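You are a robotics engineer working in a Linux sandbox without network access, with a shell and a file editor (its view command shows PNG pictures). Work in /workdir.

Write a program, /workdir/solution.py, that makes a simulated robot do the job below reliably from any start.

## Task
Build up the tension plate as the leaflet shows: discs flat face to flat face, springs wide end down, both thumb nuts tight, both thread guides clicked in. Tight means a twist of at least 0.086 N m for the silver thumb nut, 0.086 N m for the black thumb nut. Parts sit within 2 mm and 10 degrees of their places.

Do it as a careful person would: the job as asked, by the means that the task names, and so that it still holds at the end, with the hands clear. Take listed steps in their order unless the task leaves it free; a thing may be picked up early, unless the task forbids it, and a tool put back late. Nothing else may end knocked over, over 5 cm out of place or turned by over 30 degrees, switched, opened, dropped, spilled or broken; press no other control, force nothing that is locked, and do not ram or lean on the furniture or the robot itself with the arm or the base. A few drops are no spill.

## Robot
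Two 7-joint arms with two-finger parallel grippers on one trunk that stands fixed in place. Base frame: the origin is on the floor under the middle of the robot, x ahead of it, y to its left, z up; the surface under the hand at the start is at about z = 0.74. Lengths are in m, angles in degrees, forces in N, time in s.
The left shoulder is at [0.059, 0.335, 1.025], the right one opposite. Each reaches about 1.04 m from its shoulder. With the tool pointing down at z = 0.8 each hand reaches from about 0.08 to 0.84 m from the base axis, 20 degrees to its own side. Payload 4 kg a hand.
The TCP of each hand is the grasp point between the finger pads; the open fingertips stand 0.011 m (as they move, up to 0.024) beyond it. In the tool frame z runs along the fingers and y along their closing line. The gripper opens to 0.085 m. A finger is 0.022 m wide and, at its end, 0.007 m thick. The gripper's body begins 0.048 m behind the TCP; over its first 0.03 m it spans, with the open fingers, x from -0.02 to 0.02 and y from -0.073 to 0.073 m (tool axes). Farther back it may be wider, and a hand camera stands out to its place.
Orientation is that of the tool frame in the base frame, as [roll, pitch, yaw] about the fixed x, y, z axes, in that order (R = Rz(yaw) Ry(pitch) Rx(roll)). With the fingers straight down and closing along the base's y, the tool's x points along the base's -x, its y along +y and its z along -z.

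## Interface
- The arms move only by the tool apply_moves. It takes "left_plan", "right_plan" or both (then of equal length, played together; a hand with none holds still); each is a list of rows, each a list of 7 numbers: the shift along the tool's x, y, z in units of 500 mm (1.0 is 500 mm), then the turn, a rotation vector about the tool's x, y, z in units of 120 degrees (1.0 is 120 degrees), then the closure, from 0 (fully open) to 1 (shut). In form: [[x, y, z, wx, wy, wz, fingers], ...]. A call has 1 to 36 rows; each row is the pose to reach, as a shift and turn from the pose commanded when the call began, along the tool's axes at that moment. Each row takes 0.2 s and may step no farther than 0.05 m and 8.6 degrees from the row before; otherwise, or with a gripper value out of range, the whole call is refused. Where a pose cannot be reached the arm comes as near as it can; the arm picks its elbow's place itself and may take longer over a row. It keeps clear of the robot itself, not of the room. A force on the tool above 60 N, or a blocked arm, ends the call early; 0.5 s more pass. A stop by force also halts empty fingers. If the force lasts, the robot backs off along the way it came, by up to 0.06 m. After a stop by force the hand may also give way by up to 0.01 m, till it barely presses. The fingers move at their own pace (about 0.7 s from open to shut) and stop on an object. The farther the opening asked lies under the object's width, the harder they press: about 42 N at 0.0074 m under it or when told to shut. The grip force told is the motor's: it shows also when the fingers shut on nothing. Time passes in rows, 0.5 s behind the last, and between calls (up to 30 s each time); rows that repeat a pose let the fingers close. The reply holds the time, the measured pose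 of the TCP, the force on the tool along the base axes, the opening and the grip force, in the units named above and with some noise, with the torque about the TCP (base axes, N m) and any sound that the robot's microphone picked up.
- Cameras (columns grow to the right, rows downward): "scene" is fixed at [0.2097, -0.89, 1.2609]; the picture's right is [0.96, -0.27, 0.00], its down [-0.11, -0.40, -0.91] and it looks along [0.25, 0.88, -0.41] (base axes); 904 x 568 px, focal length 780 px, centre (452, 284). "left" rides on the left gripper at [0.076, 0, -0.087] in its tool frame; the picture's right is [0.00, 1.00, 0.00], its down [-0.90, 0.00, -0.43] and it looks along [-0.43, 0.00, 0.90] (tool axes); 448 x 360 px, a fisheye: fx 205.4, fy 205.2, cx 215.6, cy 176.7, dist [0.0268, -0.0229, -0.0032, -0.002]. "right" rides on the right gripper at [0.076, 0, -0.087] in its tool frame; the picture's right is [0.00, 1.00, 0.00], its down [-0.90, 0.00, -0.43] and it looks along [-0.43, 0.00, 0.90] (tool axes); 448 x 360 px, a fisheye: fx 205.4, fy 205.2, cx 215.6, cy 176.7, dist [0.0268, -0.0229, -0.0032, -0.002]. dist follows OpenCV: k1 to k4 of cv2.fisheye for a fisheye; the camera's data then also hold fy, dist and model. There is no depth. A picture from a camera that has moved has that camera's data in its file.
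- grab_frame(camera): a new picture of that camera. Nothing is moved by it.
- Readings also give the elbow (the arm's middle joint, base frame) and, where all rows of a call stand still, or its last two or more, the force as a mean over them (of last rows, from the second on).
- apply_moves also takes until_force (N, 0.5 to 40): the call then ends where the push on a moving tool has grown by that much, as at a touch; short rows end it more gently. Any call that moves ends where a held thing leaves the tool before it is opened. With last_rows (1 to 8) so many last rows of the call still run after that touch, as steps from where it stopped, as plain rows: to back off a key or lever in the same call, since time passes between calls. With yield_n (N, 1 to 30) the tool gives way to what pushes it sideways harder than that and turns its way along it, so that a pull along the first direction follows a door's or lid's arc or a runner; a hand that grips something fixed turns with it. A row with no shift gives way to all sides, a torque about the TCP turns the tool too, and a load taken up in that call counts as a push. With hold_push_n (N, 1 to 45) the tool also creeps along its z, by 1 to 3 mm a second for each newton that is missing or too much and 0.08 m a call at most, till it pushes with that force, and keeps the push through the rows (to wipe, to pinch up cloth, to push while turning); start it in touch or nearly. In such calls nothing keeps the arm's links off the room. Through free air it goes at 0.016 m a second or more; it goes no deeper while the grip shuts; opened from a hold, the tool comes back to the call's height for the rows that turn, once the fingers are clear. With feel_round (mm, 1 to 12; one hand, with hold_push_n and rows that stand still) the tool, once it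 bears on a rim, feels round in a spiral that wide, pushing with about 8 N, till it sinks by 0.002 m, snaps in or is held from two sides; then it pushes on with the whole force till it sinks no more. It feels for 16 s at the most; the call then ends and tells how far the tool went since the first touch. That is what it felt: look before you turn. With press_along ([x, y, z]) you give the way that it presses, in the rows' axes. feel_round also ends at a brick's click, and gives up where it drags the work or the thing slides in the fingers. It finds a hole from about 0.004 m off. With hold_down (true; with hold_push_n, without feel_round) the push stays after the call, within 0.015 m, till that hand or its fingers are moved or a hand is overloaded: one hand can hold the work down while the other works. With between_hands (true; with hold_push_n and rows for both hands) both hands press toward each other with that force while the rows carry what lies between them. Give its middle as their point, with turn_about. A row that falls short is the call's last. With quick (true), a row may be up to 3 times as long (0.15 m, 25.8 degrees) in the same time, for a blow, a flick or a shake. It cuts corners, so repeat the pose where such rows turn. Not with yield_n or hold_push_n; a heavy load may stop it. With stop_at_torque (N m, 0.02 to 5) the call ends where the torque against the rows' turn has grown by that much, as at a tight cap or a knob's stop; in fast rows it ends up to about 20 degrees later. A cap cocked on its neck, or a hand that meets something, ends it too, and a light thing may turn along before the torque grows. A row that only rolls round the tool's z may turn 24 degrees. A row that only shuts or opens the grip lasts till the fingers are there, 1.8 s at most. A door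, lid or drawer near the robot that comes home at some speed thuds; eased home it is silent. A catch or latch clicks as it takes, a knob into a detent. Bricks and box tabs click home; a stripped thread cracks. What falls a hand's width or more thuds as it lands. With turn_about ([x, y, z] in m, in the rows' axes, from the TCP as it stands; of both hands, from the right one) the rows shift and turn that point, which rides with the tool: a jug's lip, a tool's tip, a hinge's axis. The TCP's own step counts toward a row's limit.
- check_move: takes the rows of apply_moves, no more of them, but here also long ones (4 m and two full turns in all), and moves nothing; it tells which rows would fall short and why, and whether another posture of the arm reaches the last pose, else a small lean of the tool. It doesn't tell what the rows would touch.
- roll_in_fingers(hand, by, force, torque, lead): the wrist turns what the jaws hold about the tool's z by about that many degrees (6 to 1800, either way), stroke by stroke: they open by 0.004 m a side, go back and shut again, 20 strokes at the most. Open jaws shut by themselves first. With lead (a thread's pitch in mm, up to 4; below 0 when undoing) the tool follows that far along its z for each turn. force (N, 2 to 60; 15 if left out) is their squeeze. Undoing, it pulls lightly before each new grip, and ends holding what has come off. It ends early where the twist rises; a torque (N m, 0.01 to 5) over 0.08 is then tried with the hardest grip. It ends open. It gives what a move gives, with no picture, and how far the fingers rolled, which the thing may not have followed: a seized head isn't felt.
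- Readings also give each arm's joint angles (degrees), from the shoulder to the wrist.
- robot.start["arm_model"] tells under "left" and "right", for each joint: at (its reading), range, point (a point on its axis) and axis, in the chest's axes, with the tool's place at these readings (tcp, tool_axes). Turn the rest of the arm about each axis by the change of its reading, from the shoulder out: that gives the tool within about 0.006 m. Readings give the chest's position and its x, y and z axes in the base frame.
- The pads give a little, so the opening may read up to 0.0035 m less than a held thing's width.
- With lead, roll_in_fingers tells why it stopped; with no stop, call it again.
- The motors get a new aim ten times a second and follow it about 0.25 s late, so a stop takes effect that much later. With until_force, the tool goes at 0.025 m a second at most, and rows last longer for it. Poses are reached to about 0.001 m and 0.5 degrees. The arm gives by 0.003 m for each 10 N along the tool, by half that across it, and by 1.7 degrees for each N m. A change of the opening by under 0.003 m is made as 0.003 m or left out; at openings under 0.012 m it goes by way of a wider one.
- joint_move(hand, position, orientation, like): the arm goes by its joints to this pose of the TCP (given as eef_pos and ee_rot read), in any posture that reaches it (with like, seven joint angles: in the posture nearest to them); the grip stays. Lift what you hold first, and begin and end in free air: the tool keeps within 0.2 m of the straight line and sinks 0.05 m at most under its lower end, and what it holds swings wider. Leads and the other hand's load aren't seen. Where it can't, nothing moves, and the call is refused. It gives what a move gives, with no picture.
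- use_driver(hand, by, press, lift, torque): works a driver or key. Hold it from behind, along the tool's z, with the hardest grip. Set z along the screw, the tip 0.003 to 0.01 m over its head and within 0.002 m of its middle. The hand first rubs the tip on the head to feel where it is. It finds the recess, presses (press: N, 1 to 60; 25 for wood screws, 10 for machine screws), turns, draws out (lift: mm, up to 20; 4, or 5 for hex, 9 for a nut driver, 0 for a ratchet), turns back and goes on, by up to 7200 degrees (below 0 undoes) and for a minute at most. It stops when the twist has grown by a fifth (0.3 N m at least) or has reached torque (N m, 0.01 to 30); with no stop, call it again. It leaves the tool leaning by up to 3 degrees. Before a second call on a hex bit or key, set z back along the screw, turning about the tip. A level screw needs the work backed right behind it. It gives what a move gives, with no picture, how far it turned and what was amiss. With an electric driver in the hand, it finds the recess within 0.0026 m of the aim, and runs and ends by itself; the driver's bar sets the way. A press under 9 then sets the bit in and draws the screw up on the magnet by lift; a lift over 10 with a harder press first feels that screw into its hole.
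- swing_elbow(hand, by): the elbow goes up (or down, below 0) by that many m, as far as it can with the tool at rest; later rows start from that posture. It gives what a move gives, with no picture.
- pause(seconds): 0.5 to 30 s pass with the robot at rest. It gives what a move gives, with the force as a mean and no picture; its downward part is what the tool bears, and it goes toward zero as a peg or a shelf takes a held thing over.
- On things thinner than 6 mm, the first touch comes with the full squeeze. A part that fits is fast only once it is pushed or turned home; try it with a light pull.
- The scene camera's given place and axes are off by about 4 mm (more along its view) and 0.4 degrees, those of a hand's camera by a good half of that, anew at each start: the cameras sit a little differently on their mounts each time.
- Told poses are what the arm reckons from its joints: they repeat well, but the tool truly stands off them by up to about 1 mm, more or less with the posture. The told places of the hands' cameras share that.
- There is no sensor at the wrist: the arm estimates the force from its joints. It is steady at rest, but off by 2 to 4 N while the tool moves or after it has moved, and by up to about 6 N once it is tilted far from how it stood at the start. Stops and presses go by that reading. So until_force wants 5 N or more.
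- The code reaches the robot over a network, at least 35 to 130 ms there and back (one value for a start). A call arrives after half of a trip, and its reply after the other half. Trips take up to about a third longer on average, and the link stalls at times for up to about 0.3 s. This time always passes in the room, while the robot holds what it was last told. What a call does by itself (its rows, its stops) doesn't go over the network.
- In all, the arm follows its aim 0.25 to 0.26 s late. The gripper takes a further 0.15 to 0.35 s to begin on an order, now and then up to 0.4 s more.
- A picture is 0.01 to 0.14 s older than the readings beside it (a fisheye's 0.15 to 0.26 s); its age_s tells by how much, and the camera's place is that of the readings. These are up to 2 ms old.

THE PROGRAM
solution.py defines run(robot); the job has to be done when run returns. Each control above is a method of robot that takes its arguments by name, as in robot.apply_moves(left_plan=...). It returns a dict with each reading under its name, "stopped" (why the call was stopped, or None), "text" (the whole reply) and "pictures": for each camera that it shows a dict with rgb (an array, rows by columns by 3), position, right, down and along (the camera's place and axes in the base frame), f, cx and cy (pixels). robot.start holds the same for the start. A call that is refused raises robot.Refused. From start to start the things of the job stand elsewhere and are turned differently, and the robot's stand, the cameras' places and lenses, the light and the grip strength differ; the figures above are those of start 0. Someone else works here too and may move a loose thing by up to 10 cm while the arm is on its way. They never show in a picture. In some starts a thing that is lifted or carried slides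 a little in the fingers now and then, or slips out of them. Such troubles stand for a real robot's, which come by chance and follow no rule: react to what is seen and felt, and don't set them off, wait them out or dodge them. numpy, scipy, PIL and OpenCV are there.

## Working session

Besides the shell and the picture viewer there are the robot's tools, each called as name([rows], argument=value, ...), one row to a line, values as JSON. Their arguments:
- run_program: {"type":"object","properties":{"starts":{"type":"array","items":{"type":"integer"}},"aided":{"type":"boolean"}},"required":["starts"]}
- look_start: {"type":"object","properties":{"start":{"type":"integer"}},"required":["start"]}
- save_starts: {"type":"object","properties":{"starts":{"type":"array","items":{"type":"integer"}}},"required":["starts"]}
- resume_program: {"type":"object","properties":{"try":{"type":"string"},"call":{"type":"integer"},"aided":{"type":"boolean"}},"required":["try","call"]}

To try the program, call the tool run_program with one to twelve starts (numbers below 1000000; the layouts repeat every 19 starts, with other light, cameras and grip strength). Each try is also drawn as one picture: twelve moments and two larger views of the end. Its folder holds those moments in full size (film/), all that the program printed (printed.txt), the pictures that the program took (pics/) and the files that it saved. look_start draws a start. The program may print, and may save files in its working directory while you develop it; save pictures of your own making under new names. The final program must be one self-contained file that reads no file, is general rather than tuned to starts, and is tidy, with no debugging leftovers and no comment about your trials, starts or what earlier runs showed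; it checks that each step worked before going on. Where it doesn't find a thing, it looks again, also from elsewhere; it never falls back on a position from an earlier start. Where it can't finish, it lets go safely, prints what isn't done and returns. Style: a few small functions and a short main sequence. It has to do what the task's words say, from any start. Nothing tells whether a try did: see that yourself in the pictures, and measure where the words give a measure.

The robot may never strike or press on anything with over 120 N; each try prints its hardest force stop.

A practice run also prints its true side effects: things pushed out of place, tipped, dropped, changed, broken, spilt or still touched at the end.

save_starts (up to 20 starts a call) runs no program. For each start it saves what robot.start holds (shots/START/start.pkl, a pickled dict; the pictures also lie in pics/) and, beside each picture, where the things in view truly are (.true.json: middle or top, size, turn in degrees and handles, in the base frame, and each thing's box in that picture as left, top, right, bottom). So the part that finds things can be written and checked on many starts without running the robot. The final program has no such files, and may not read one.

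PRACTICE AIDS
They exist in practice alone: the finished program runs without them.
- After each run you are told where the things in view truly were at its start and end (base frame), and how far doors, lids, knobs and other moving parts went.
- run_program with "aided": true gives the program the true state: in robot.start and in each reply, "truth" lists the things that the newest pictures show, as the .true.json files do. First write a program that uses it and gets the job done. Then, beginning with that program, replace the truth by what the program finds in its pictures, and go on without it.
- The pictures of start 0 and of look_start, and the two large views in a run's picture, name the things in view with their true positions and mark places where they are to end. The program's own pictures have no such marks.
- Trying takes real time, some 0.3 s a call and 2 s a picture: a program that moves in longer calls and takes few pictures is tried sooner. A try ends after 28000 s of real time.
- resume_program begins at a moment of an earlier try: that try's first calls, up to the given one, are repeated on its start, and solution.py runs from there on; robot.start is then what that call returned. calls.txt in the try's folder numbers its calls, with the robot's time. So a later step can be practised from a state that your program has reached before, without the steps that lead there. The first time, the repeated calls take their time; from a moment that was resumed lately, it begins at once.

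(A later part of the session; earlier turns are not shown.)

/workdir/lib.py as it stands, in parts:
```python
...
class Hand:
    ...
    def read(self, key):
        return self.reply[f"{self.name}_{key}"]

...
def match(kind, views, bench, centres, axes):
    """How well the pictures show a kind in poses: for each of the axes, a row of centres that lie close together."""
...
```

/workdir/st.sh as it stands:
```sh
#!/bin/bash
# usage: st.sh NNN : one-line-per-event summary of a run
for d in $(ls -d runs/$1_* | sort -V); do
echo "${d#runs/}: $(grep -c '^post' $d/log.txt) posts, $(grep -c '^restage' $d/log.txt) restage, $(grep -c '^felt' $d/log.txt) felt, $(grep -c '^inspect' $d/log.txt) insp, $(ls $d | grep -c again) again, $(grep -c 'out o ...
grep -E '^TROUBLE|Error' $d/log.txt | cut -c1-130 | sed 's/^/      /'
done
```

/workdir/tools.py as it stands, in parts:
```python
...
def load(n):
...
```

run_program(starts=[41,42,43,44,46,47,48,49,50,51,52,53], aided=false)

```text
start 41: the program ran to its end; ended at 1566 s after 673 calls; force stops 0; side effects: none; picture: runs/036_start41/film.png
truly, at the start (base frame, m): white felt washer middle [0.498, 0.333, 0.762], turned 86.0 degrees; small tension disc middle [0.493, 0.277, 0.759], turned 86.0 degrees; small tension disc middle [0.489, 0.222, 0.762], turned 86.0 degrees; small spring seat middle [0.485, 0.166, 0.762], turned 86.0 degrees; small beehive spring middle [0.343, 0.018, 0.747], turned -120.0 degrees; blue spacer barrel middle [0.373, -0.351, 0.745], turned -174.0 degrees; red felt washer middle [0.445, -0.216, 0.762], turned 90.0 degrees; large tension disc middle [0.445, -0.272, 0.759], turned 90.0 degrees; large tension disc middle [0.445, -0.328, 0.762], turned 90.0 degrees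; large spring seat middle [0.445, -0.384, 0.762], turned 90.0 degrees; large beehive spring middle [0.667, -0.395, 0.749], turned -59.0 degrees; silver thumb nut middle [0.444, 0.054, 0.748], turned 157.0 degrees; thread guide middle [0.496, 0.025, 0.755], turned -91.0 degrees; black thumb nut middle [0.577, -0.255, 0.748], turned -160.0 degrees; thread guide middle [0.605, -0.471, 0.747], turned -177.0 degrees; peg board middle [0.521, 0.247, 0.752], turned -94.0 degrees
truly, at the end (base frame, m): small tension disc middle [0.53, -0.017, 0.778], turned 91.0 degrees; small tension disc middle [0.53, -0.017, 0.783], turned 88.0 degrees; small spring seat middle [0.53, -0.016, 0.785], turned 90.0 degrees; small beehive spring middle [0.53, -0.017, 0.794], turned -113.0 degrees; blue spacer barrel middle [0.53, -0.083, 0.779], turned -172.0 degrees; large tension disc middle [0.53, -0.083, 0.788], turned 90.0 degrees; large tension disc middle [0.53, -0.083, 0.793], turned 90.0 degrees; large spring seat middle [0.53, -0.083, 0.795], turned 90.0 degrees; large beehive spring middle [0.53, -0.083, 0.806], turned -114.0 degrees; silver thumb nut middle [0.53, -0.017, 0.809], turned 153.0 degrees; thread guide middle [0.53, 0.032, 0.779], turned 65.0 degrees; black thumb nut middle [0.53, -0.083, 0.823], turned 40.0 degrees; thread guide middle [0.53, -0.132, 0.779], turned -92.0 degrees; peg board middle [0.475, -0.3, 0.752], turned -90.0 degrees; peg board middle [0.521, 0.247, 0.752], turned -94.0 degrees

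start 42: the program ran to its end; ended at 1654 s after 711 calls; force stops 0; side effects: none; picture: runs/036_start42/film.png
truly, at the start (base frame, m): white felt washer middle [0.442, 0.41, 0.762], turned 85.0 degrees; small tension disc middle [0.437, 0.354, 0.759], turned 85.0 degrees; small tension disc middle [0.433, 0.298, 0.762], turned 85.0 degrees; small spring seat middle [0.428, 0.242, 0.762], turned 85.0 degrees; small beehive spring middle [0.485, 0.242, 0.757], turned 144.0 degrees; blue spacer barrel middle [0.331, -0.241, 0.745], turned 135.0 degrees; red felt washer middle [0.395, -0.116, 0.762], turned 90.0 degrees; large tension disc middle [0.395, -0.172, 0.759], turned 90.0 degrees; large tension disc middle [0.395, -0.228, 0.762], turned 90.0 degrees; large spring seat middle [0.395, -0.284, 0.762], turned 90.0 degrees; large beehive spring middle [0.456, -0.391, 0.749], turned 8.0 degrees; silver thumb nut middle [0.366, 0.319, 0.748], turned -152.0 degrees; thread guide middle [0.516, 0.393, 0.756], turned -178.0 degrees; black thumb nut middle [0.52, -0.376, 0.748], turned 145.0 degrees; thread guide middle [0.353, -0.052, 0.747], turned 57.0 degrees; peg board middle [0.465, 0.323, 0.752], turned -95.0 degrees
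truly, at the end (base frame, m): small tension disc middle [0.48, 0.083, 0.778], turned 87.0 degrees; small tension disc middle [0.48, 0.083, 0.783], turned 89.0 degrees; small spring seat middle [0.48, 0.083, 0.785], turned 87.0 degrees; small beehive spring middle [0.48, 0.082, 0.794], turned 158.0 degrees; blue spacer barrel middle [0.48, 0.017, 0.779], turned 136.0 degrees; large tension disc middle [0.48, 0.017, 0.788], turned 91.0 degrees; large tension disc middle [0.48, 0.017, 0.793], turned 132.0 degrees; large spring seat middle [0.48, 0.017, 0.795], turned 88.0 degrees; large beehive spring middle [0.48, 0.018, 0.806], turned 10.0 degrees; silver thumb nut middle [0.48, 0.083, 0.809], turned -165.0 degrees; thread guide middle [0.48, 0.132, 0.779], turned 99.0 degrees; black thumb nut middle [0.48, 0.017, 0.823], turned -45.0 degrees; thread guide middle [0.48, -0.032, 0.779], turned -90.0 degrees; peg board middle [0.465, 0.323, 0.752], turned -95.0 degrees; peg board middle [0.425, -0.2, 0.752], turned -90.0 degrees; orange heel lift middle [0.341, -0.76, 0.744], turned -84.0 degrees

start 43: the program ran to its end; ended at 1864 s after 890 calls; force stops 0; side effects: none; picture: runs/036_start43/film.png
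truly, at the start (base frame, m): white felt washer middle [0.354, 0.446, 0.762], turned 92.0 degrees; small tension disc middle [0.355, 0.39, 0.759], turned 92.0 degrees; small tension disc middle [0.357, 0.334, 0.762], turned 92.0 degrees; small spring seat middle [0.358, 0.278, 0.762], turned 92.0 degrees; small beehive spring middle [0.249, 0.424, 0.747], turned -113.0 degrees; blue spacer barrel middle [0.388, 0.071, 0.753], turned -24.0 degrees; red felt washer middle [0.355, -0.032, 0.762], turned 62.0 degrees; large tension disc middle [0.329, -0.082, 0.759], turned 62.0 degrees; large tension disc middle [0.302, -0.131, 0.762], turned 62.0 degrees; large spring seat middle [0.276, -0.18, 0.762], turned 62.0 degrees; large beehive spring middle [0.337, 0.077, 0.749], turned 131.0 degrees; silver thumb nut middle [0.288, 0.375, 0.748], turned -167.0 degrees; thread guide middle [0.33, 0.208, 0.747], turned 116.0 degrees; black thumb nut middle [0.41, -0.138, 0.752], turned -95.0 degrees; thread guide middle [0.444, -0.299, 0.747], turned -46.0 degrees; leaflet middle [0.557, 0.11, 0.887], turned -91.0 degrees
truly, at the end (base frame, m): small tension disc middle [0.43, 0.133, 0.778], turned 89.0 degrees; small tension disc middle [0.429, 0.133, 0.783], turned 91.0 degrees; small spring seat middle [0.43, 0.133, 0.785], turned 93.0 degrees; small beehive spring middle [0.43, 0.133, 0.794], turned -115.0 degrees; blue spacer barrel middle [0.431, 0.067, 0.779], turned 67.0 degrees; large tension disc middle [0.43, 0.067, 0.788], turned 62.0 degrees; large tension disc middle [0.43, 0.068, 0.793], turned 60.0 degrees; large spring seat middle [0.429, 0.067, 0.795], turned 68.0 degrees; large beehive spring middle [0.43, 0.067, 0.806], turned 129.0 degrees;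 silver thumb nut middle [0.43, 0.133, 0.809], turned -177.0 degrees; thread guide middle [0.43, 0.182, 0.779], turned 105.0 degrees; black thumb nut middle [0.43, 0.067, 0.823], turned 134.0 degrees; thread guide middle [0.43, 0.018, 0.779], turned -90.0 degrees; peg board middle [0.386, 0.363, 0.752], turned -88.0 degrees; peg board middle [0.342, -0.12, 0.752], turned -118.0 degrees; leaflet middle [0.557, 0.11, 0.887], turned -91.0 degrees

start 44: the program ran to its end; ended at 1724 s after 728 calls; force stops 0; side effects: none; picture: runs/036_start44/film.png
truly, at the start (base frame, m): white felt washer middle [0.493, 0.313, 0.762], turned 103.0 degrees; small tension disc middle [0.506, 0.258, 0.759], turned 103.0 degrees; small tension disc middle [0.519, 0.204, 0.762], turned 103.0 degrees; small spring seat middle [0.532, 0.15, 0.762], turned 103.0 degrees; small beehive spring middle [0.579, 0.316, 0.757], turned 138.0 degrees; blue spacer barrel middle [0.627, -0.344, 0.745], turned -112.0 degrees; red felt washer middle [0.499, -0.204, 0.762], turned 90.0 degrees; large tension disc middle [0.499, -0.26, 0.759], turned 90.0 degrees; large tension disc middle [0.499, -0.316, 0.762], turned 90.0 degrees; large spring seat middle [0.499, -0.372, 0.762], turned 90.0 degrees; large beehive spring middle [0.583, -0.137, 0.749], turned -155.0 degrees; silver thumb nut middle [0.413, 0.097, 0.748], turned -166.0 degrees; thread guide middle [0.491, 0.067, 0.747], turned -35.0 degrees; black thumb nut middle [0.417, -0.288, 0.748], turned -23.0 degrees; thread guide middle [0.4, -0.015, 0.747], turned -24.0 degrees; peg board middle [0.529, -0.288, 0.752], turned -90.0 degrees
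truly, at the end (base frame, m): small tension disc middle [0.58, 0.033, 0.778], turned 102.0 degrees; small tension disc middle [0.58, 0.033, 0.783], turned 102.0 degrees; small spring seat middle [0.58, 0.033, 0.785], turned 114.0 degrees; small beehive spring middle [0.58, 0.034, 0.794], turned 138.0 degrees; blue spacer barrel middle [0.58, -0.032, 0.779], turned -113.0 degrees; large tension disc middle [0.58, -0.033, 0.788], turned 89.0 degrees; large tension disc middle [0.58, -0.033, 0.793], turned 89.0 degrees; large spring seat middle [0.58, -0.033, 0.795], turned 88.0 degrees; large beehive spring middle [0.58, -0.033, 0.806], turned 170.0 degrees; silver thumb nut middle [0.58, 0.033, 0.809], turned -158.0 degrees; thread guide middle [0.58, 0.082, 0.779], turned -163.0 degrees; black thumb nut middle [0.58, -0.033, 0.823], turned 133.0 degrees; thread guide middle [0.58, -0.082, 0.779], turned -90.0 degrees; peg board middle [0.529, -0.288, 0.752], turned -90.0 degrees; peg board middle [0.542, 0.238, 0.752], turned -77.0 degrees

start 46: the program ran to its end; ended at 434 s after 224 calls; force stops 0; side effects: none; picture: runs/036_start46/film.png
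truly, at the start (base frame, m): white felt washer middle [0.366, 0.408, 0.762], turned 109.0 degrees; small tension disc middle [0.384, 0.355, 0.759], turned 109.0 degrees; small tension disc middle [0.403, 0.302, 0.762], turned 109.0 degrees; small spring seat middle [0.421, 0.249, 0.762], turned 109.0 degrees; small beehive spring middle [0.593, 0.401, 0.747], turned 106.0 degrees; blue spacer barrel middle [0.404, 0.136, 0.745], turned 62.0 degrees; red felt washer middle [0.391, -0.077, 0.762], turned 78.0 degrees; large tension disc middle [0.38, -0.132, 0.759], turned 78.0 degrees; large tension disc middle [0.369, -0.187, 0.762], turned 78.0 degrees; large spring seat middle [0.358, -0.242, 0.762], turned 78.0 degrees; large beehive spring middle [0.369, -0.319, 0.749], turned 42.0 degrees; silver thumb nut middle [0.572, 0.096, 0.756], turned -147.0 degrees; thread guide middle [0.551, 0.35, 0.747], turned 171.0 degrees; black thumb nut middle [0.36, 0.016, 0.748], turned 179.0 degrees; thread guide middle [0.624, -0.167, 0.747], turned -90.0 degrees; peg board middle [0.404, -0.166, 0.752], turned -102.0 degrees
truly, at the end (base frame, m): white felt washer middle [0.366, 0.408, 0.762], turned 109.0 degrees; small tension disc middle [0.384, 0.355, 0.759], turned 109.0 degrees; small tension disc middle [0.403, 0.302, 0.762], turned 109.0 degrees; small spring seat middle [0.421, 0.249, 0.762], turned 109.0 degrees; small beehive spring middle [0.593, 0.401, 0.747], turned 106.0 degrees; blue spacer barrel middle [0.53, 0.067, 0.779], turned 68.0 degrees; red felt washer middle [0.391, -0.077, 0.762], turned 78.0 degrees; large tension disc middle [0.38, -0.132, 0.759], turned 78.0 degrees; large tension disc middle [0.369, -0.187, 0.762], turned 78.0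 degrees; large spring seat middle [0.358, -0.242, 0.762], turned 78.0 degrees; large beehive spring middle [0.369, -0.319, 0.749], turned 42.0 degrees; silver thumb nut middle [0.572, 0.096, 0.756], turned -147.0 degrees; thread guide middle [0.433, 0.099, 0.746], turned 0.0 degrees; black thumb nut middle [0.36, 0.016, 0.748], turned 179.0 degrees; thread guide middle [0.53, 0.018, 0.779], turned -104.0 degrees; peg board middle [0.422, 0.338, 0.752], turned -71.0 degrees
Stopped, because it found no way there; nothing moved. Not done: thread guide at the left hole; white felt washer at the pre-tension post; red felt washer at the main post; lower large tension disc at the main post; lower small tension disc at the pre-tension post; small tension disc at the pre-tension post; large tension disc at the main post; large spring seat at the main post; small spring seat at the pre-tension post; small beehive spring at the pre-tension post; large beehive spring at the main post; black thumb nut at the main post; silver thumb nut at the pre-tension post

start 47: the program ran to its end; ended at 1785 s after 811 calls; force stops 0; side effects: none; picture: runs/036_start47/film.png
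truly, at the start (base frame, m): white felt washer middle [0.543, 0.307, 0.762], turned 89.0 degrees; small tension disc middle [0.541, 0.251, 0.759], turned 89.0 degrees; small tension disc middle [0.54, 0.195, 0.762], turned 89.0 degrees; small spring seat middle [0.538, 0.139, 0.762], turned 89.0 degrees; small beehive spring middle [0.443, 0.207, 0.747], turned -105.0 degrees; blue spacer barrel middle [0.483, -0.169, 0.745], turned -38.0 degrees; red felt washer middle [0.52, -0.227, 0.762], turned 89.0 degrees; large tension disc middle [0.519, -0.283, 0.759], turned 89.0 degrees; large tension disc middle [0.518, -0.339, 0.762], turned 89.0 degrees; large spring seat middle [0.517, -0.395, 0.762], turned 89.0 degrees; large beehive spring middle [0.421, -0.2, 0.749], turned 1.0 degrees; silver thumb nut middle [0.64, -0.101, 0.748], turned 39.0 degrees; thread guide middle [0.542, -0.086, 0.755], turned -82.0 degrees; black thumb nut middle [0.454, -0.439, 0.748], turned -114.0 degrees; thread guide middle [0.443, -0.081, 0.747], turned 20.0 degrees; peg board middle [0.548, -0.312, 0.752], turned -91.0 degrees
truly, at the end (base frame, m): small tension disc middle [0.58, -0.017, 0.778], turned 90.0 degrees; small tension disc middle [0.58, -0.017, 0.783], turned 90.0 degrees; small spring seat middle [0.58, -0.017, 0.785], turned 88.0 degrees; small beehive spring middle [0.58, -0.017, 0.794], turned -112.0 degrees; blue spacer barrel middle [0.579, -0.083, 0.779], turned -37.0 degrees; large tension disc middle [0.58, -0.083, 0.788], turned 90.0 degrees; large tension disc middle [0.58, -0.083, 0.793], turned 90.0 degrees; large spring seat middle [0.58, -0.083, 0.795], turned 84.0 degrees; large beehive spring middle [0.579, -0.083, 0.806], turned 66.0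 degrees; silver thumb nut middle [0.58, -0.017, 0.809], turned -4.0 degrees; thread guide middle [0.58, 0.032, 0.779], turned 76.0 degrees; black thumb nut middle [0.58, -0.083, 0.823], turned 44.0 degrees; thread guide middle [0.58, -0.132, 0.779], turned -92.0 degrees; peg board middle [0.548, -0.312, 0.752], turned -91.0 degrees; peg board middle [0.57, 0.222, 0.752], turned -92.0 degrees

start 48: the program ran to its end; ended at 1838 s after 785 calls; force stops 0; side effects: none; picture: runs/036_start48/film.png
truly, at the start (base frame, m): white felt washer middle [0.437, 0.316, 0.762], turned 80.0 degrees; small tension disc middle [0.427, 0.261, 0.759], turned 80.0 degrees; small tension disc middle [0.418, 0.206, 0.762], turned 80.0 degrees; small spring seat middle [0.408, 0.151, 0.762], turned 80.0 degrees; small beehive spring middle [0.348, 0.27, 0.747], turned -109.0 degrees; blue spacer barrel middle [0.609, -0.256, 0.745], turned 141.0 degrees; red felt washer middle [0.395, -0.166, 0.762], turned 90.0 degrees; large tension disc middle [0.395, -0.222, 0.759], turned 90.0 degrees; large tension disc middle [0.395, -0.278, 0.762], turned 90.0 degrees; large spring seat middle [0.395, -0.334, 0.762], turned 90.0 degrees; large beehive spring middle [0.338, -0.296, 0.749], turned 155.0 degrees; silver thumb nut middle [0.288, 0.112, 0.748], turned -6.0 degrees; thread guide middle [0.441, 0.141, 0.756], turned 92.0 degrees; black thumb nut middle [0.493, -0.169, 0.751], turned -38.0 degrees; thread guide middle [0.297, -0.204, 0.747], turned 156.0 degrees; leaflet middle [0.613, 0.012, 0.887], turned -92.0 degrees
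truly, at the end (base frame, m): small tension disc middle [0.48, 0.033, 0.778], turned 93.0 degrees; small tension disc middle [0.48, 0.033, 0.783], turned 82.0 degrees; small spring seat middle [0.48, 0.033, 0.785], turned 74.0 degrees; small beehive spring middle [0.479, 0.033, 0.794], turned -113.0 degrees; blue spacer barrel middle [0.48, -0.034, 0.779], turned -54.0 degrees; large tension disc middle [0.48, -0.033, 0.788], turned 90.0 degrees; large tension disc middle [0.48, -0.033, 0.793], turned 90.0 degrees; large spring seat middle [0.48, -0.033, 0.795], turned 83.0 degrees; large beehive spring middle [0.48, -0.033, 0.806], turned 158.0 degrees; silver thumb nut middle [0.48, 0.033, 0.809], turned -6.0 degrees; thread guide middle [0.48, 0.082, 0.779], turned 62.0 degrees; black thumb nut middle [0.48, -0.033, 0.823], turned -17.0 degrees; thread guide middle [0.48, -0.082, 0.779], turned -92.0 degrees; peg board middle [0.425, -0.25, 0.752], turned -90.0 degrees; peg board middle [0.452, 0.228, 0.752], turned -100.0 degrees

start 49: the program ran to its end; ended at 1985 s after 851 calls; force stops 0; side effects: none; picture: runs/036_start49/film.png
truly, at the start (base frame, m): white felt washer middle [0.395, 0.284, 0.762], turned 90.0 degrees; small tension disc middle [0.395, 0.228, 0.759], turned 90.0 degrees; small tension disc middle [0.395, 0.172, 0.762], turned 90.0 degrees; small spring seat middle [0.395, 0.116, 0.762], turned 90.0 degrees; small beehive spring middle [0.596, 0.245, 0.747], turned -59.0 degrees; blue spacer barrel middle [0.295, -0.367, 0.745], turned -144.0 degrees; red felt washer middle [0.373, -0.197, 0.762], turned 99.0 degrees; large tension disc middle [0.382, -0.253, 0.759], turned 99.0 degrees; large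 tension disc middle [0.391, -0.308, 0.762], turned 99.0 degrees; large spring seat middle [0.4, -0.363, 0.762], turned 99.0 degrees; large beehive spring middle [0.329, -0.022, 0.749], turned 8.0 degrees; silver thumb nut middle [0.297, 0.169, 0.748], turned -49.0 degrees; thread guide middle [0.562, -0.051, 0.746], turned -51.0 degrees; black thumb nut middle [0.382, -0.039, 0.748], turned 162.0 degrees; thread guide middle [0.63, -0.3, 0.747], turned 159.0 degrees; peg board middle [0.416, -0.276, 0.752], turned -81.0 degrees
truly, at the end (base frame, m): small tension disc middle [0.48, -0.016, 0.778], turned 90.0 degrees; small tension disc middle [0.48, -0.016, 0.783], turned 90.0 degrees; small spring seat middle [0.48, -0.017, 0.785], turned 84.0 degrees; small beehive spring middle [0.479, -0.017, 0.794], turned -21.0 degrees; blue spacer barrel middle [0.48, -0.082, 0.779], turned -146.0 degrees; large tension disc middle [0.481, -0.083, 0.788], turned 90.0 degrees; large tension disc middle [0.48, -0.083, 0.793], turned 91.0 degrees; large spring seat middle [0.48, -0.083, 0.795], turned 111.0 degrees; large beehive spring middle [0.48, -0.083, 0.806], turned 21.0 degrees; silver thumb nut middle [0.48, -0.017, 0.809], turned -57.0 degrees; thread guide middle [0.48, -0.132, 0.779], turned -156.0 degrees; black thumb nut middle [0.48, -0.083, 0.823], turned -93.0 degrees; thread guide middle [0.48, 0.032, 0.779], turned -137.0 degrees; peg board middle [0.416, -0.276, 0.752], turned -81.0 degrees; peg board middle [0.425, 0.2, 0.752], turned -90.0 degrees

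start 50: the program ran to its end; ended at 1600 s after 672 calls; force stops 0; side effects: none; picture: runs/036_start50/film.png
truly, at the start (base frame, m): white felt washer middle [0.389, 0.302, 0.762], turned 99.0 degrees; small tension disc middle [0.398, 0.247, 0.759], turned 99.0 degrees; small tension disc middle [0.407, 0.192, 0.762], turned 99.0 degrees; small spring seat middle [0.416, 0.136, 0.762], turned 99.0 degrees; small beehive spring middle [0.453, 0.381, 0.747], turned -39.0 degrees; blue spacer barrel middle [0.358, -0.185, 0.745], turned -169.0 degrees; red felt washer middle [0.47, -0.22, 0.762], turned 92.0 degrees; large tension disc middle [0.472, -0.276, 0.759], turned 92.0 degrees; large tension disc middle [0.473, -0.332, 0.762], turned 92.0 degrees; large spring seat middle [0.475, -0.388, 0.762], turned 92.0 degrees; large beehive spring middle [0.514, -0.161, 0.749], turned 2.0 degrees; silver thumb nut middle [0.404, -0.144, 0.748], turned 35.0 degrees; thread guide middle [0.397, -0.097, 0.747], turned -15.0 degrees; black thumb nut middle [0.362, -0.287, 0.748], turned 168.0 degrees; thread guide middle [0.389, -0.374, 0.747], turned -101.0 degrees; leaflet middle [0.664, -0.047, 0.887], turned -85.0 degrees
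truly, at the end (base frame, m): small tension disc middle [0.53, -0.017, 0.778], turned 97.0 degrees; small tension disc middle [0.53, -0.017, 0.783], turned 97.0 degrees; small spring seat middle [0.53, -0.017, 0.785], turned 98.0 degrees; small beehive spring middle [0.531, -0.017, 0.794], turned -38.0 degrees; blue spacer barrel middle [0.531, -0.083, 0.779], turned -167.0 degrees; large tension disc middle [0.53, -0.083, 0.788], turned 90.0 degrees; large tension disc middle [0.53, -0.083, 0.793], turned 92.0 degrees; large spring seat middle [0.53, -0.083, 0.795], turned 92.0 degrees; large beehive spring middle [0.531, -0.083, 0.806], turned 2.0 degrees; silver thumb nut middle [0.53, -0.017, 0.809], turned 81.0 degrees; thread guide middle [0.53, -0.132, 0.779], turned -89.0 degrees; black thumb nut middle [0.53, -0.083, 0.823], turned -24.0 degrees; thread guide middle [0.53, 0.032, 0.779], turned 116.0 degrees; peg board middle [0.502, -0.303, 0.752], turned -88.0 degrees; peg board middle [0.432, 0.224, 0.752], turned -81.0 degrees

start 51: the program ran to its end; ended at 1588 s after 676 calls; force stops 0; side effects: none; picture: runs/036_start51/film.png
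truly, at the start (base frame, m): white felt washer middle [0.468, 0.28, 0.762], turned 69.0 degrees; small tension disc middle [0.448, 0.228, 0.759], turned 69.0 degrees; small tension disc middle [0.428, 0.175, 0.762], turned 69.0 degrees; small spring seat middle [0.408, 0.123, 0.762], turned 69.0 degrees; small beehive spring middle [0.379, -0.064, 0.747], turned -148.0 degrees; blue spacer barrel middle [0.615, -0.435, 0.745], turned 128.0 degrees; red felt washer middle [0.445, -0.216, 0.762], turned 90.0 degrees; large tension disc middle [0.445, -0.272, 0.759], turned 90.0 degrees; large tension disc middle [0.445, -0.328, 0.762], turned 90.0 degrees; large spring seat middle [0.445, -0.384, 0.762], turned 90.0 degrees; large beehive spring middle [0.447, -0.096, 0.749], turned 43.0 degrees; silver thumb nut middle [0.429, -0.004, 0.748], turned 108.0 degrees; thread guide middle [0.631, 0.377, 0.747], turned 150.0 degrees; black thumb nut middle [0.6, -0.294, 0.748], turned -3.0 degrees; thread guide middle [0.341, 0.046, 0.747], turned 117.0 degrees; leaflet middle [0.663, -0.029, 0.887], turned -94.0 degrees
truly, at the end (base frame, m): small tension disc middle [0.529, -0.017, 0.778], turned 67.0 degrees; small tension disc middle [0.53, -0.017, 0.783], turned 64.0 degrees; small spring seat middle [0.53, -0.017, 0.785], turned 64.0 degrees; small beehive spring middle [0.53, -0.017, 0.794], turned -154.0 degrees; blue spacer barrel middle [0.53, -0.083, 0.779], turned 127.0 degrees; large tension disc middle [0.53, -0.083, 0.788], turned 90.0 degrees; large tension disc middle [0.53, -0.083, 0.793], turned 90.0 degrees; large spring seat middle [0.53, -0.083, 0.795], turned 93.0 degrees; large beehive spring middle [0.53, -0.083, 0.806], turned 42.0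 degrees; silver thumb nut middle [0.53, -0.017, 0.809], turned 106.0 degrees; thread guide middle [0.53, -0.132, 0.779], turned -64.0 degrees; black thumb nut middle [0.53, -0.083, 0.823], turned -44.0 degrees; thread guide middle [0.53, 0.032, 0.779], turned 85.0 degrees; peg board middle [0.475, -0.3, 0.752], turned -90.0 degrees; peg board middle [0.465, 0.191, 0.752], turned -111.0 degrees

start 52: the program ran to its end; ended at 1761 s after 760 calls; force stops 0; side effects: none; picture: runs/036_start52/film.png
truly, at the start (base frame, m): white felt washer middle [0.376, 0.394, 0.762], turned 90.0 degrees; small tension disc middle [0.377, 0.338, 0.759], turned 90.0 degrees; small tension disc middle [0.377, 0.282, 0.762], turned 90.0 degrees; small spring seat middle [0.377, 0.226, 0.762], turned 90.0 degrees; small beehive spring middle [0.283, 0.284, 0.747], turned 144.0 degrees; blue spacer barrel middle [0.328, -0.01, 0.745], turned -65.0 degrees; red felt washer middle [0.299, -0.144, 0.762], turned 104.0 degrees; large tension disc middle [0.313, -0.199, 0.759], turned 104.0 degrees; large tension disc middle [0.327, -0.253, 0.762], turned 104.0 degrees; large spring seat middle [0.341, -0.307, 0.762], turned 104.0 degrees; large beehive spring middle [0.416, -0.37, 0.749], turned -7.0 degrees; silver thumb nut middle [0.443, 0.168, 0.748], turned -109.0 degrees; thread guide middle [0.357, 0.097, 0.747], turned 100.0 degrees; black thumb nut middle [0.337, 0.164, 0.748], turned 141.0 degrees; thread guide middle [0.3, 0.045, 0.747], turned 10.0 degrees; leaflet middle [0.556, 0.061, 0.887], turned -90.0 degrees
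truly, at the end (base frame, m): small tension disc middle [0.43, 0.083, 0.778], turned 91.0 degrees; small tension disc middle [0.43, 0.083, 0.783], turned 91.0 degrees; small spring seat middle [0.431, 0.083, 0.785], turned 94.0 degrees; small beehive spring middle [0.43, 0.084, 0.794], turned 141.0 degrees; blue spacer barrel middle [0.431, 0.017, 0.779], turned -68.0 degrees; large tension disc middle [0.43, 0.016, 0.788], turned 103.0 degrees; large tension disc middle [0.43, 0.016, 0.793], turned 103.0 degrees; large spring seat middle [0.43, 0.017, 0.795], turned 113.0 degrees; large beehive spring middle [0.431, 0.017, 0.806], turned -10.0 degrees; silver thumb nut middle [0.43, 0.083, 0.809], turned -81.0 degrees; thread guide middle [0.43, 0.132, 0.779], turned 91.0 degrees; black thumb nut middle [0.43, 0.017, 0.823], turned -107.0 degrees; thread guide middle [0.43, -0.032, 0.779], turned -92.0 degrees; peg board middle [0.407, 0.31, 0.752], turned -90.0 degrees; peg board middle [0.349, -0.218, 0.752], turned -75.0 degrees; leaflet middle [0.556, 0.061, 0.887], turned -90.0 degrees

start 53: the program ran to its end; ended at 1944 s after 863 calls; force stops 0; side effects: none; picture: runs/036_start53/film.png
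truly, at the start (base frame, m): white felt washer middle [0.448, 0.222, 0.762], turned 88.0 degrees; small tension disc middle [0.447, 0.166, 0.759], turned 88.0 degrees; small tension disc middle [0.445, 0.11, 0.762], turned 88.0 degrees; small spring seat middle [0.443, 0.054, 0.762], turned 88.0 degrees; small beehive spring middle [0.354, -0.044, 0.747], turned 122.0 degrees; blue spacer barrel middle [0.431, -0.108, 0.745], turned -143.0 degrees; red felt washer middle [0.46, -0.248, 0.762], turned 95.0 degrees; large tension disc middle [0.464, -0.304, 0.759], turned 95.0 degrees; large tension disc middle [0.469, -0.36, 0.762], turned 95.0 degrees; large spring seat middle [0.473, -0.416, 0.762], turned 95.0 degrees; large beehive spring middle [0.566, -0.162, 0.757], turned 1.0 degrees; silver thumb nut middle [0.573, -0.04, 0.756], turned 172.0 degrees; thread guide middle [0.559, 0.295, 0.747], turned -92.0 degrees; black thumb nut middle [0.596, -0.488, 0.748], turned 91.0 degrees; thread guide middle [0.407, -0.48, 0.747], turned -23.0 degrees; leaflet middle [0.669, -0.045, 0.887], turned -92.0 degrees
truly, at the end (base frame, m): small tension disc middle [0.53, -0.066, 0.778], turned 90.0 degrees; small tension disc middle [0.53, -0.066, 0.783], turned 90.0 degrees; small spring seat middle [0.53, -0.067, 0.785], turned 89.0 degrees; small beehive spring middle [0.529, -0.067, 0.794], turned 110.0 degrees; blue spacer barrel middle [0.53, -0.133, 0.779], turned -158.0 degrees; large tension disc middle [0.53, -0.133, 0.788], turned 88.0 degrees; large tension disc middle [0.53, -0.133, 0.793], turned 88.0 degrees; large spring seat middle [0.53, -0.133, 0.795], turned 95.0 degrees; large beehive spring middle [0.53, -0.133, 0.806], turned -87.0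 degrees; silver thumb nut middle [0.53, -0.067, 0.809], turned -120.0 degrees; thread guide middle [0.53, -0.018, 0.779], turned 89.0 degrees; black thumb nut middle [0.53, -0.133, 0.823], turned -108.0 degrees; thread guide middle [0.53, -0.182, 0.779], turned -88.0 degrees; peg board middle [0.496, -0.33, 0.752], turned -85.0 degrees; peg board middle [0.475, 0.137, 0.752], turned -92.0 degrees
```

```bash
cd /workdir; ./st.sh 036; tail -40 runs/036_start46/log.txt | cut -c1-260
```

```text
036_start41: 15 posts, 1 restage, 1 felt, 16 insp, 0 again, 0 short, 0 thud, t=#673 t=1565 END cpu 43.80
036_start42: 16 posts, 0 restage, 2 felt, 16 insp, 1 again, 0 short, 1 thud, t=#711 t=1654 END cpu 51.79
      TROUBLE the right hand did not get there (stopped in row 9 (right hand): the held thing left the tool; the commanded pose is now t
036_start43: 16 posts, 4 restage, 3 felt, 19 insp, 1 again, 9 short, 0 thud, t=#890 t=1863 END cpu 63.96
      TROUBLE the fingers met something beside the small beehive spring
036_start44: 16 posts, 0 restage, 8 felt, 16 insp, 1 again, 0 short, 0 thud, t=#728 t=1723 END cpu 61.46
      TROUBLE the fingers did not close on the thread guide
036_start46: 2 posts, 0 restage, 0 felt, 3 insp, 0 again, 0 short, 0 thud, t=#223 t=434 END cpu 23.81
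      TROUBLE it found no way there; nothing moved
      TROUBLE it found no way there; nothing moved
036_start47: 17 posts, 1 restage, 0 felt, 18 insp, 2 again, 0 short, 1 thud, t=#811 t=1785 END cpu 58.68
      TROUBLE the fingers did not close on the blue spacer barrel
      TROUBLE the right hand did not get there (stopped in row 10 (right hand): the held thing left the tool; the commanded pose is now 
036_start48: 16 posts, 3 restage, 3 felt, 19 insp, 1 again, 1 short, 1 thud, t=#785 t=1837 END cpu 54.39
      TROUBLE the right hand did not get there (stopped in row 13 (right hand): the held thing left the tool; the commanded pose is now 
036_start49: 17 posts, 4 restage, 5 felt, 19 insp, 2 again, 2 short, 0 thud, t=#851 t=1984 END cpu 106.9
      TROUBLE the fingers did not close on the thread guide
      TROUBLE the fingers did not close on the thread guide
036_start50: 15 posts, 1 restage, 3 felt, 16 insp, 0 again, 0 short, 0 thud, t=#672 t=1599 END cpu 48.39
036_start51: 15 posts, 1 restage, 1 felt, 16 insp, 0 again, 0 short, 0 thud, t=#676 t=1587 END cpu 41.75
036_start52: 16 posts, 1 restage, 11 felt, 17 insp, 1 again, 5 short, 0 thud, t=#760 t=1760 END cpu 48.22
      TROUBLE the small beehive spring at the pre-tension post did not go on
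036_start53: 16 posts, 1 restage, 2 felt, 24 insp, 2 again, 0 short, 0 thud, t=#863 t=1943 END cpu 113.1
      TROUBLE the right hand did not get there (stopped in row 7 (right hand): the held thing left the tool; the commanded pose is now t
post 0.03 0.42 +0.5
===== thread guide at the left hole
#191 t=366.9 apply r n=24  [0.3338, -0.3662, 0.9903] [179.6, -0.1, 157.0] F [2.0, -0.5, -0.5] w 0.0853 0.0 j [4, -1, 12, 118, 0, 62, 165] 
#192 t=368.3 apply r n=4  [0.3196, -0.3998, 0.9996] [179.8, -0.1, 159.8] F [2.7, -0.6, 0.0] w 0.0853 0.0 j [0, -2, 15, 118, 0, 64, 175] 
#193 t=369.6 joint r n=0  [0.3196, -0.3997, 0.9995] [179.8, -0.1, 160.3] F [2.0, -1.0, -0.2] w 0.0853 0.1 j [0, -2, 15, 118, 0, 64, 175] 
#194 t=373.6 apply l n=13  [0.5044, 0.1773, 0.8387] [180.0, 29.9, -169.9] F [-0.7, 0.5, -1.0] w 0.0853 0.1 j [55, 32, 33, 126, 38, 4, 102] 
#195 look left
#196 t=375.9 apply l n=8  [0.5093, 0.1672, 0.8397] [-180.0, 29.8, -144.9] F [-1.0, -0.9, 1.4] w 0.0853 0.0 j [59, 37, 30, 113, 25, 25, 88] 
#197 look left
#198 t=378.3 apply l n=8  [0.5172, 0.1593, 0.8244] [179.9, 30.0, -120.2] F [-1.0, -1.3, 1.1] w 0.0853 0.1 j [59, 46, 32, 98, 11, 44, 77] 
#199 look left
#200 t=383.7 apply l n=22  [0.3202, 0.3997, 1.0009] [179.7, 0.0, -160.0] F [-0.3, 0.2, 0.5] w 0.0853 0.1 j [4, -3, 18, 118, 1, 65, 174] 
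#201 t=385.1 joint l n=0  [0.3203, 0.3995, 0.9999] [179.7, 0.0, -160.0] F [-0.4, -0.2, 0.6] w 0.0853 0.1 j [4, -2, 18, 118, 1, 64, 174] 
#202 t=388.6 apply l n=14  [0.5509, 0.4244, 0.7904] [-179.8, -0.2, -90.1] F [-0.8, 0.5, 0.3] w 0.0853 0.0 j [4, 45, 25, 95, -25, 46, 122] 
#203 look left
#204 t=390.5 apply l n=6  [0.5003, 0.4592, 0.7901] [-179.9, -0.2, -90.1] F [1.2, 0.0, 1.0] w 0.0853 0.0 j [0, 41, 25, 104, -25, 41, 129] 
#205 look left
#206 t=392.9 apply l n=8  [0.5506, 0.3492, 0.7904] [-179.9, -0.2, -90.1] F [-0.6, 0.3, 1.7] w 0.0853 0.0 j [14, 44, 26, 97, -26, 45, 115] 
#207 look left
#208 t=394.8 apply l n=6  [0.4862, 0.3793, 0.7906] [180.0, -0.1, -89.7] F [-0.3, 0.1, 1.2] w 0.0853 0.0 j [11, 39, 26, 110, -27, 38, 121] 
#209 look left
inspect thread guide [ 20.72 249.93   6.5 ] 0.37 ->  [ 20.84 250.32   6.5 ] [-0.98  0.17  0.  ] 0.50
#210 check_move {} every row is in reach
grip left Grip(pose=Pose(place=array([  6.47, 252.84,  27.5 ]), yaw=np.float64(-9.93827160493828), tilt=25, lean=0.0), width=np.float64(13.0), opening=np.float64(26.998777305009526), way=array([-0.42,  0.07,  0.91]), pinched=False)
#211 t=401.1 apply l n=18  [0.5267, 0.3541, 0.7899] [-179.7, 24.8, 170.4] F [-0.9, 0.7, 1.5] w 0.0268 0.0 j [-12, 35, -5, 126, 42, -7, 155] 
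#212 t=402.4 apply l n=3  [0.5267, 0.3541, 0.7899] [-179.7, 24.8, 170.4] F [-1.0, 0.7, 1.5] w 0.0268 0.2 j [-12, 35, -5, 126, 42, -7, 155] 
#213 t=405.2 apply l n=11 {'until_force': 9} [0.5365, 0.352, 0.7678] [180.0, 25.1, 170.3] F [-0.5, 0.1, 0.5] w 0.0268 0.0 j [-6, 39, 2, 125, 44, -12, 152] 
#214 t=407.0 apply l n=3  [0.5365, 0.352, 0.7679] [180.0, 25.2, 170.3] F [-0.4, 0.1, 0.5] w 0.0127 32.8 j [-6, 39, 2, 125, 44, -12, 152] 
width 12.7 13.0
#215 t=409.2 apply l n=8  [0.5259, 0.3541, 0.7901] [179.9, 25.2, 169.9] F [1.3, -1.5, 0.9] w 0.0127 32.6 j [-10, 35, -2, 127, 47, -9, 150] 
#216 t=416.6 apply l n=19  [0.3196, 0.3998, 1.0005] [-179.9, 0.0, -159.9] F [1.5, 1.4, -0.3] w 0.0127 33.0 j [63, 33, 116, 119, 150, -79, 44] 
TROUBLE it found no way there; nothing moved
#218 check_move {} every row is in reach
#219 t=422.2 apply l n=23  [0.4299, 0.0851, 0.788] [-179.9, 25.2, -89.8] F [-0.8, -0.5, 2.6] w 0.0127 32.3 j [84, 88, 98, 91, 117, -94, -80] 
#220 t=424.8 apply l n=10 {'until_force': 9} [0.4301, 0.0847, 0.7678] [-179.9, 25.2, -89.8] F [-1.0, 0.2, 1.4] w 0.0127 32.6 j [84, 90, 96, 91, 115, -93, -81] 
#221 t=426.4 apply l n=3  [0.4298, 0.0844, 0.7677] [179.8, 25.0, -90.0] F [-1.8, 0.3, 0.3] w 0.0203 0.1 j [83, 90, 96, 91, 115, -93, -81] 
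#222 t=429.0 apply l n=10  [0.43, 0.0723, 0.8161] [179.8, 25.0, -90.0] F [-0.1, -0.4, 1.4] w 0.0203 0.1 j [83, 86, 99, 88, 119, -97, -81] 
#223 t=434.0 apply l n=22  [0.3205, 0.4002, 1.0] [180.0, -0.2, -160.0] F [-0.2, -1.5, 1.1] w 0.0203 0.1 j [71, 24, 113, 119, 157, -72, 32] 
TROUBLE it found no way there; nothing moved
END cpu 23.81584764 MB 349.552
```

View /workdir/runs/036_start46/film.png

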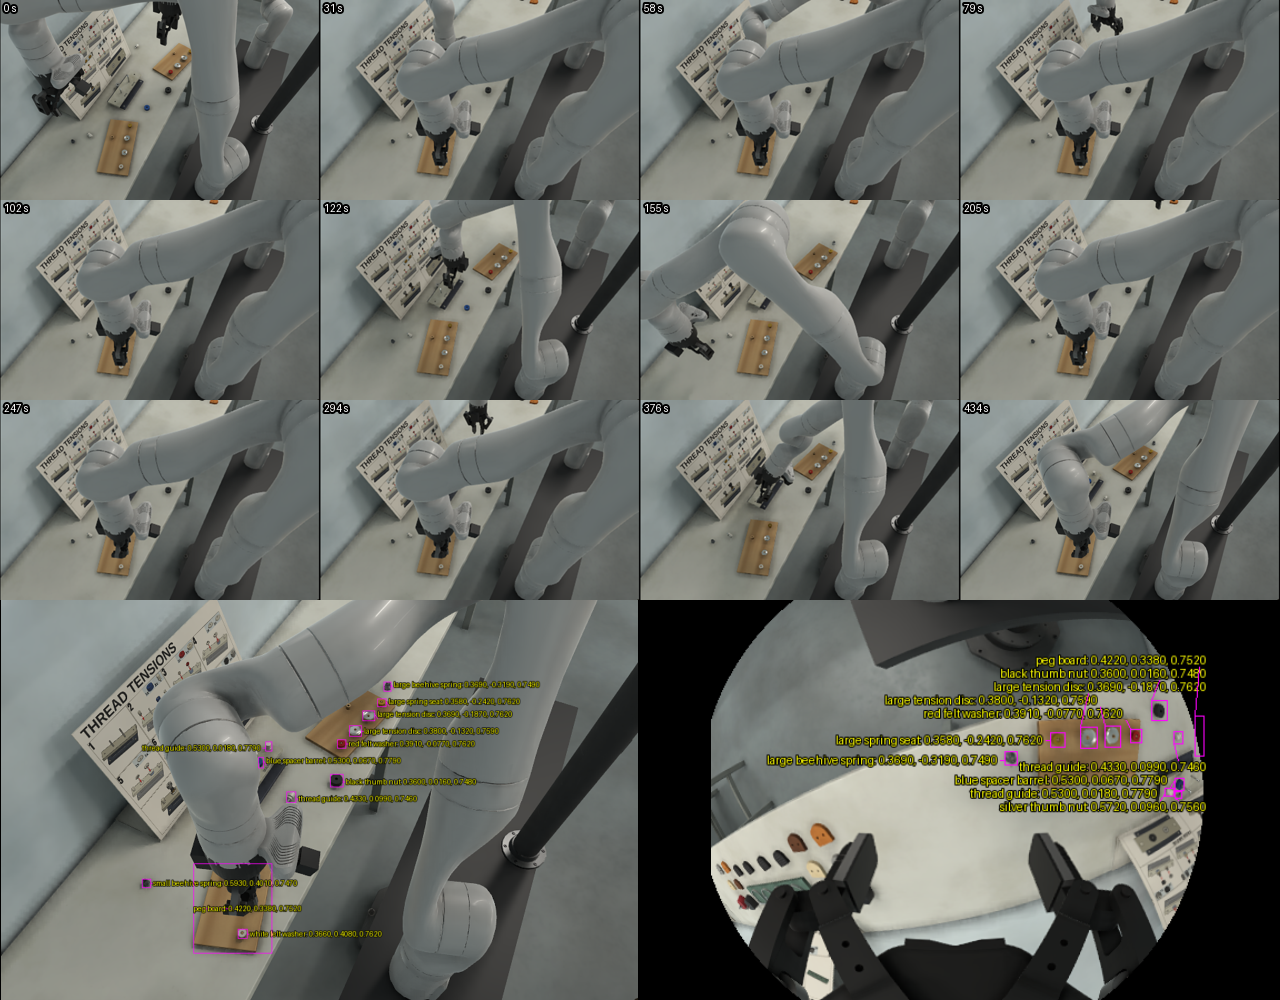

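```bash
cd /workdir; python3 - <<'E'
import re,glob,pickle
for f in sorted(glob.glob('runs/0[123]*_start*/log.txt')):
    if int(f[5:8])<17: continue
    prev={}
    L=open(f).read().split('\n')
    for i,l in enumerate(L):
        m=re.match(r'#(\d+) t=\S+ (\w+) (\w) n=.* j \[([^\]]*)\]',l)
        if not m: continue
        j=list(map(int,m[4].split(',')));h=m[3]
        p=prev.get(h)
        if p and (p[5]<0)!=(j[5]<0): print(f[5:-8],m[1],m[2],h,p,'->',j)
        prev[h]=j
E
python3 - <<'E'
import pickle,glob
s=pickle.load(open(glob.glob('/workdir/shots/*/start.pkl')[0],'rb'))
import json
print(json.dumps(s['arm_model']['left']))
E
```

```text
017_start21 162 apply r [90, 39, 44, 137, -129, 15, -87] -> [5, 38, -54, 105, -143, -57, 38]
017_start21 173 joint r [0, 84, -122, 109, -108, -117, 175] -> [-19, -2, -3, 118, 0, 64, 176]
017_start21 292 apply l [-49, 82, -65, 124, -49, 0, 146] -> [-49, 86, -64, 123, -46, -1, 148]
017_start21 296 apply l [-49, 87, -63, 122, -45, -2, 148] -> [-52, 79, -61, 124, -45, 5, 144]
017_start27 167 apply r [46, 38, 31, 88, -22, 59, -14] -> [-33, 77, -71, 115, -32, -4, 116]
017_start27 174 apply r [-36, 84, -67, 116, -24, -5, 117] -> [1, 9, -9, 114, 2, 57, 121]
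017_start27 209 apply l [10, 39, 25, 110, -26, 37, 121] -> [-13, 36, -6, 126, 41, -8, 158]
017_start27 214 apply l [-11, 35, -3, 127, 48, -9, 150] -> [-4, 34, -25, 97, 17, 53, 77]
017_start36 1062 apply r [44, 34, 2, 93, -4, 46, 20] -> [-4, 77, -42, 136, 15, -63, 55]
017_start36 1066 apply r [-6, 74, -42, 141, 16, -65, 54] -> [20, 12, -4, 115, 1, 54, 86]
017_start37 201 apply l [36, 48, 48, 104, -46, 50, 35] -> [-39, 60, -52, 121, -38, -17, 95]
017_start37 206 apply l [-39, 60, -52, 121, -36, -18, 94] -> [60, 35, 9, 98, -7, 47, -18]
017_start37 656 apply l [70, 29, 20, 103, -12, 50, 45] -> [-26, 99, -65, 137, -16, -30, 123]
017_start37 660 apply l [-30, 94, -65, 140, -17, -26, 120] -> [33, 0, 16, 125, 0, 55, 118]
019_start24 191 apply l [0, -3, 15, 118, 1, 64, 174] -> [83, 32, 54, 140, 58, -5, 73]
019_start24 193 apply l [83, 32, 54, 140, 58, -5, 73] -> [-17, -2, -2, 117, 0, 65, 176]
019_start24 252 apply l [41, 27, 26, 112, -16, 45, 84] -> [80, 31, 51, 140, 39, -3, 93]
019_start24 254 apply l [80, 31, 51, 140, 39, -3, 93] -> [5, -3, 19, 118, 1, 64, 174]
019_start24 681 apply r [67, 35, 16, 91, -12, 56, 43] -> [-5, 74, -61, 127, -28, -25, 105]
019_start24 685 apply r [-9, 69, -63, 130, -33, -21, 106] -> [21, -1, 13, 122, 0, 59, 136]
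019_start29 627 apply r [57, 30, 18, 100, -12, 51, 56] -> [-12, 58, -50, 125, -60, -6, 135]
019_start29 630 apply r [-14, 62, -52, 125, -58, -9, 135] -> [-13, 49, -45, 126, -60, 5, 132]
019_start30 160 apply r [27, 40, -14, 83, 10, 59, 2] -> [16, 40, -12, 117, 9, -6, 8]
019_start30 166 apply r [16, 41, -12, 117, 9, -6, 8] -> [-25, 10, -38, 116, 8, 57, 100]
020_start39 925 apply r [68, 34, 41, 102, -27, 55, -34] -> [-20, 64, -70, 138, -20, -30, 84]
020_start39 930 apply r [-27, 89, -60, 141, 2, -40, 93] -> [18, 6, -2, 120, 0, 54, 105]
020_start40 405 apply r [90, 39, 44, 138, -128, 17, -86] -> [7, 36, -51, 105, -146, -55, 41]
020_start40 416 joint r [-1, 84, -122, 109, -108, -117, 175] -> [-15, -2, 0, 118, 0, 64, 175]
020_start40 491 apply r [73, 39, 44, 138, -127, 21, -76] -> [-5, 43, -62, 104, -137, -61, 35]
020_start40 502 joint r [-5, 82, -126, 117, -115, -117, 176] -> [-19, -2, -3, 117, 0, 64, 176]
023_start2 157 apply r [61, 32, 14, 123, -16, 27, 56] -> [87, 38, 40, 137, 44, -14, 102]
023_start2 162 apply r [88, 38, 40, 138, 44, -14, 102] -> [-12, -2, 4, 118, 0, 64, 175]
023_start7 300 apply l [63, 42, 13, 101, 14, 36, 87] -> [46, 38, 4, 119, 54, -3, 126]
023_start7 305 apply l [44, 38, 1, 118, 55, -1, 126] -> [-35, -2, -19, 117, 0, 64, 176]
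031_start39 66 apply r [15, 26, -23, 120, -34, 24, 86] -> [-32, 90, -63, 129, -22, -11, 125]
031_start39 70 apply r [-37, 86, -62, 131, -22, -8, 126] -> [12, 2, 3, 122, 0, 57, 130]
031_start39 243 apply r [11, 22, -29, 129, -39, 19, 90] -> [-36, 93, -61, 138, -18, -19, 126]
031_start39 247 apply r [-41, 89, -60, 140, -16, -14, 124] -> [12, 0, 4, 124, 0, 57, 132]
032_start39 28 apply r [67, 38, 10, 84, -8, 58, 36] -> [-9, 92, -66, 127, -9, -31, 104]
032_start39 29 apply r [-9, 92, -66, 127, -9, -31, 104] -> [44, 10, 9, 118, -2, 53, 91]
032_start39 101 apply r [70, 34, 24, 95, -17, 55, 55] -> [-10, 96, -70, 127, -18, -32, 114]
032_start39 105 apply r [-14, 93, -69, 130, -17, -31, 112] -> [49, 7, 20, 120, -3, 53, 100]
032_start39 118 apply l [-25, 47, -60, 133, 52, 29, -136] -> [-12, 34, -33, 143, 47, -1, -162]
032_start39 122 apply l [-1, 36, -22, 143, 39, -8, -155] -> [-11, 33, -33, 143, 40, 0, -156]
033_start1 635 apply l [35, 20, 3, 119, -20, 32, 59] -> [-46, 96, -62, 140, -13, -27, 120]
033_start1 639 apply l [-51, 92, -62, 142, -14, -22, 120] -> [5, 5, -7, 122, 0, 54, 113]
033_start2 157 apply r [61, 32, 14, 123, -16, 27, 55] -> [87, 38, 41, 138, 47, -15, 100]
033_start2 162 apply r [87, 38, 41, 138, 47, -15, 101] -> [-10, -2, 5, 118, 0, 64, 175]
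033_start7 227 apply l [56, 39, 6, 112, 35, 15, 111] -> [46, 38, 2, 119, 52, -2, 128]
033_start7 232 apply l [46, 38, 3, 119, 53, -3, 127] -> [-35, -1, -20, 117, 0, 65, 176]
033_start7 1073 apply r [38, 34, 28, 97, -19, 54, 43] -> [59, 39, 26, 128, -28, -8, -13]
033_start7 1079 apply r [59, 39, 26, 128, -28, -8, -13] -> [50, 32, 21, 97, -14, 53, 52]
035_start2 787 apply r [-9, 39, -47, 122, -48, 12, 110] -> [-30, 90, -65, 126, -31, -11, 134]
035_start2 791 apply r [-34, 86, -63, 127, -30, -6, 132] -> [22, 4, 8, 120, -1, 56, 121]
035_start2 812 apply l [-13, 38, -47, 124, -44, 15, 109] -> [-28, 78, -61, 128, -35, -10, 129]
035_start2 816 apply l [-32, 73, -60, 128, -34, -3, 127] -> [2, -1, 10, 120, 0, 62, 161]
035_start2 843 apply l [-19, 42, -60, 132, -22, 3, 85] -> [-33, 88, -59, 135, -4, -15, 109]
035_start2 847 apply l [-38, 85, -59, 136, -2, -11, 107] -> [-3, 1, -11, 122, 0, 57, 131]
035_start2 870 apply l [48, 28, 3, 104, -2, 48, -43] -> [-26, 70, -56, 140, 18, -33, 65]
035_start2 875 apply l [-30, 79, -49, 140, 26, -35, 70] -> [-32, 11, -55, 119, 11, 55, 96]
036_start43 191 apply l [-6, -2, 9, 118, 0, 65, 175] -> [83, 33, 55, 140, 70, -5, 62]
036_start43 193 apply l [83, 33, 55, 140, 70, -5, 62] -> [-18, -2, -3, 118, 0, 64, 175]
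036_start43 253 apply l [41, 27, 27, 112, -17, 45, 86] -> [80, 31, 50, 140, 37, -3, 95]
036_start43 255 apply l [80, 31, 50, 140, 37, -3, 95] -> [5, -3, 20, 118, 1, 64, 174]
036_start46 169 apply r [53, 41, 43, 89, -30, 62, -7] -> [-33, 78, -72, 115, -52, -6, 137]
036_start46 176 apply r [-37, 86, -69, 116, -42, -6, 136] -> [16, 9, 8, 114, -1, 57, 124]
036_start46 211 apply l [11, 39, 26, 110, -27, 38, 121] -> [-12, 35, -5, 126, 42, -7, 155]
036_start49 161 apply r [24, 28, 1, 114, -45, 13, 59] -> [8, 43, -23, 116, -45, -8, 66]
036_start49 167 apply r [7, 44, -24, 117, -44, -9, 65] -> [21, 5, 17, 118, -2, 57, 119]
{"at": [-1.31, 11.23, -27.52, 85.03, 5.2, 84.9, 153.71], "range": [[-175.0, 175.0], [-126.0, 126.0], [-175.0, 175.0], [2.0, 145.0], [-175.0, 175.0], [-117.0, 117.0], [-175.0, 175.0]], "point": [[0.06, 0.33, -0.1284], [0.0599, 0.3354, 0.0], [0.1007, 0.3427, 0.2064], [0.1389, 0.3379, 0.4133], [0.3224, 0.2405, 0.3957], [0.417, 0.1937, 0.3865], [0.4172, 0.1935, 0.219]], "axis": [[0.0, 0.0, -1.0], [-0.0228, 0.9997, 0.0], [0.1947, 0.0044, 0.9809], [0.4328, 0.897, -0.09], [0.8938, -0.44, -0.0871], [0.4417, 0.8972, 0.0004], [0.0017, -0.0004, -1.0]], "slides": [false, false, false, false, false, false, false], "tcp": [0.4175, 0.1934, 0.077], "tool_axes": [[-1.0, -0.0013, -0.0017], [-0.0013, 1.0, -0.0004], [0.0017, -0.0004, -1.0]]}
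```

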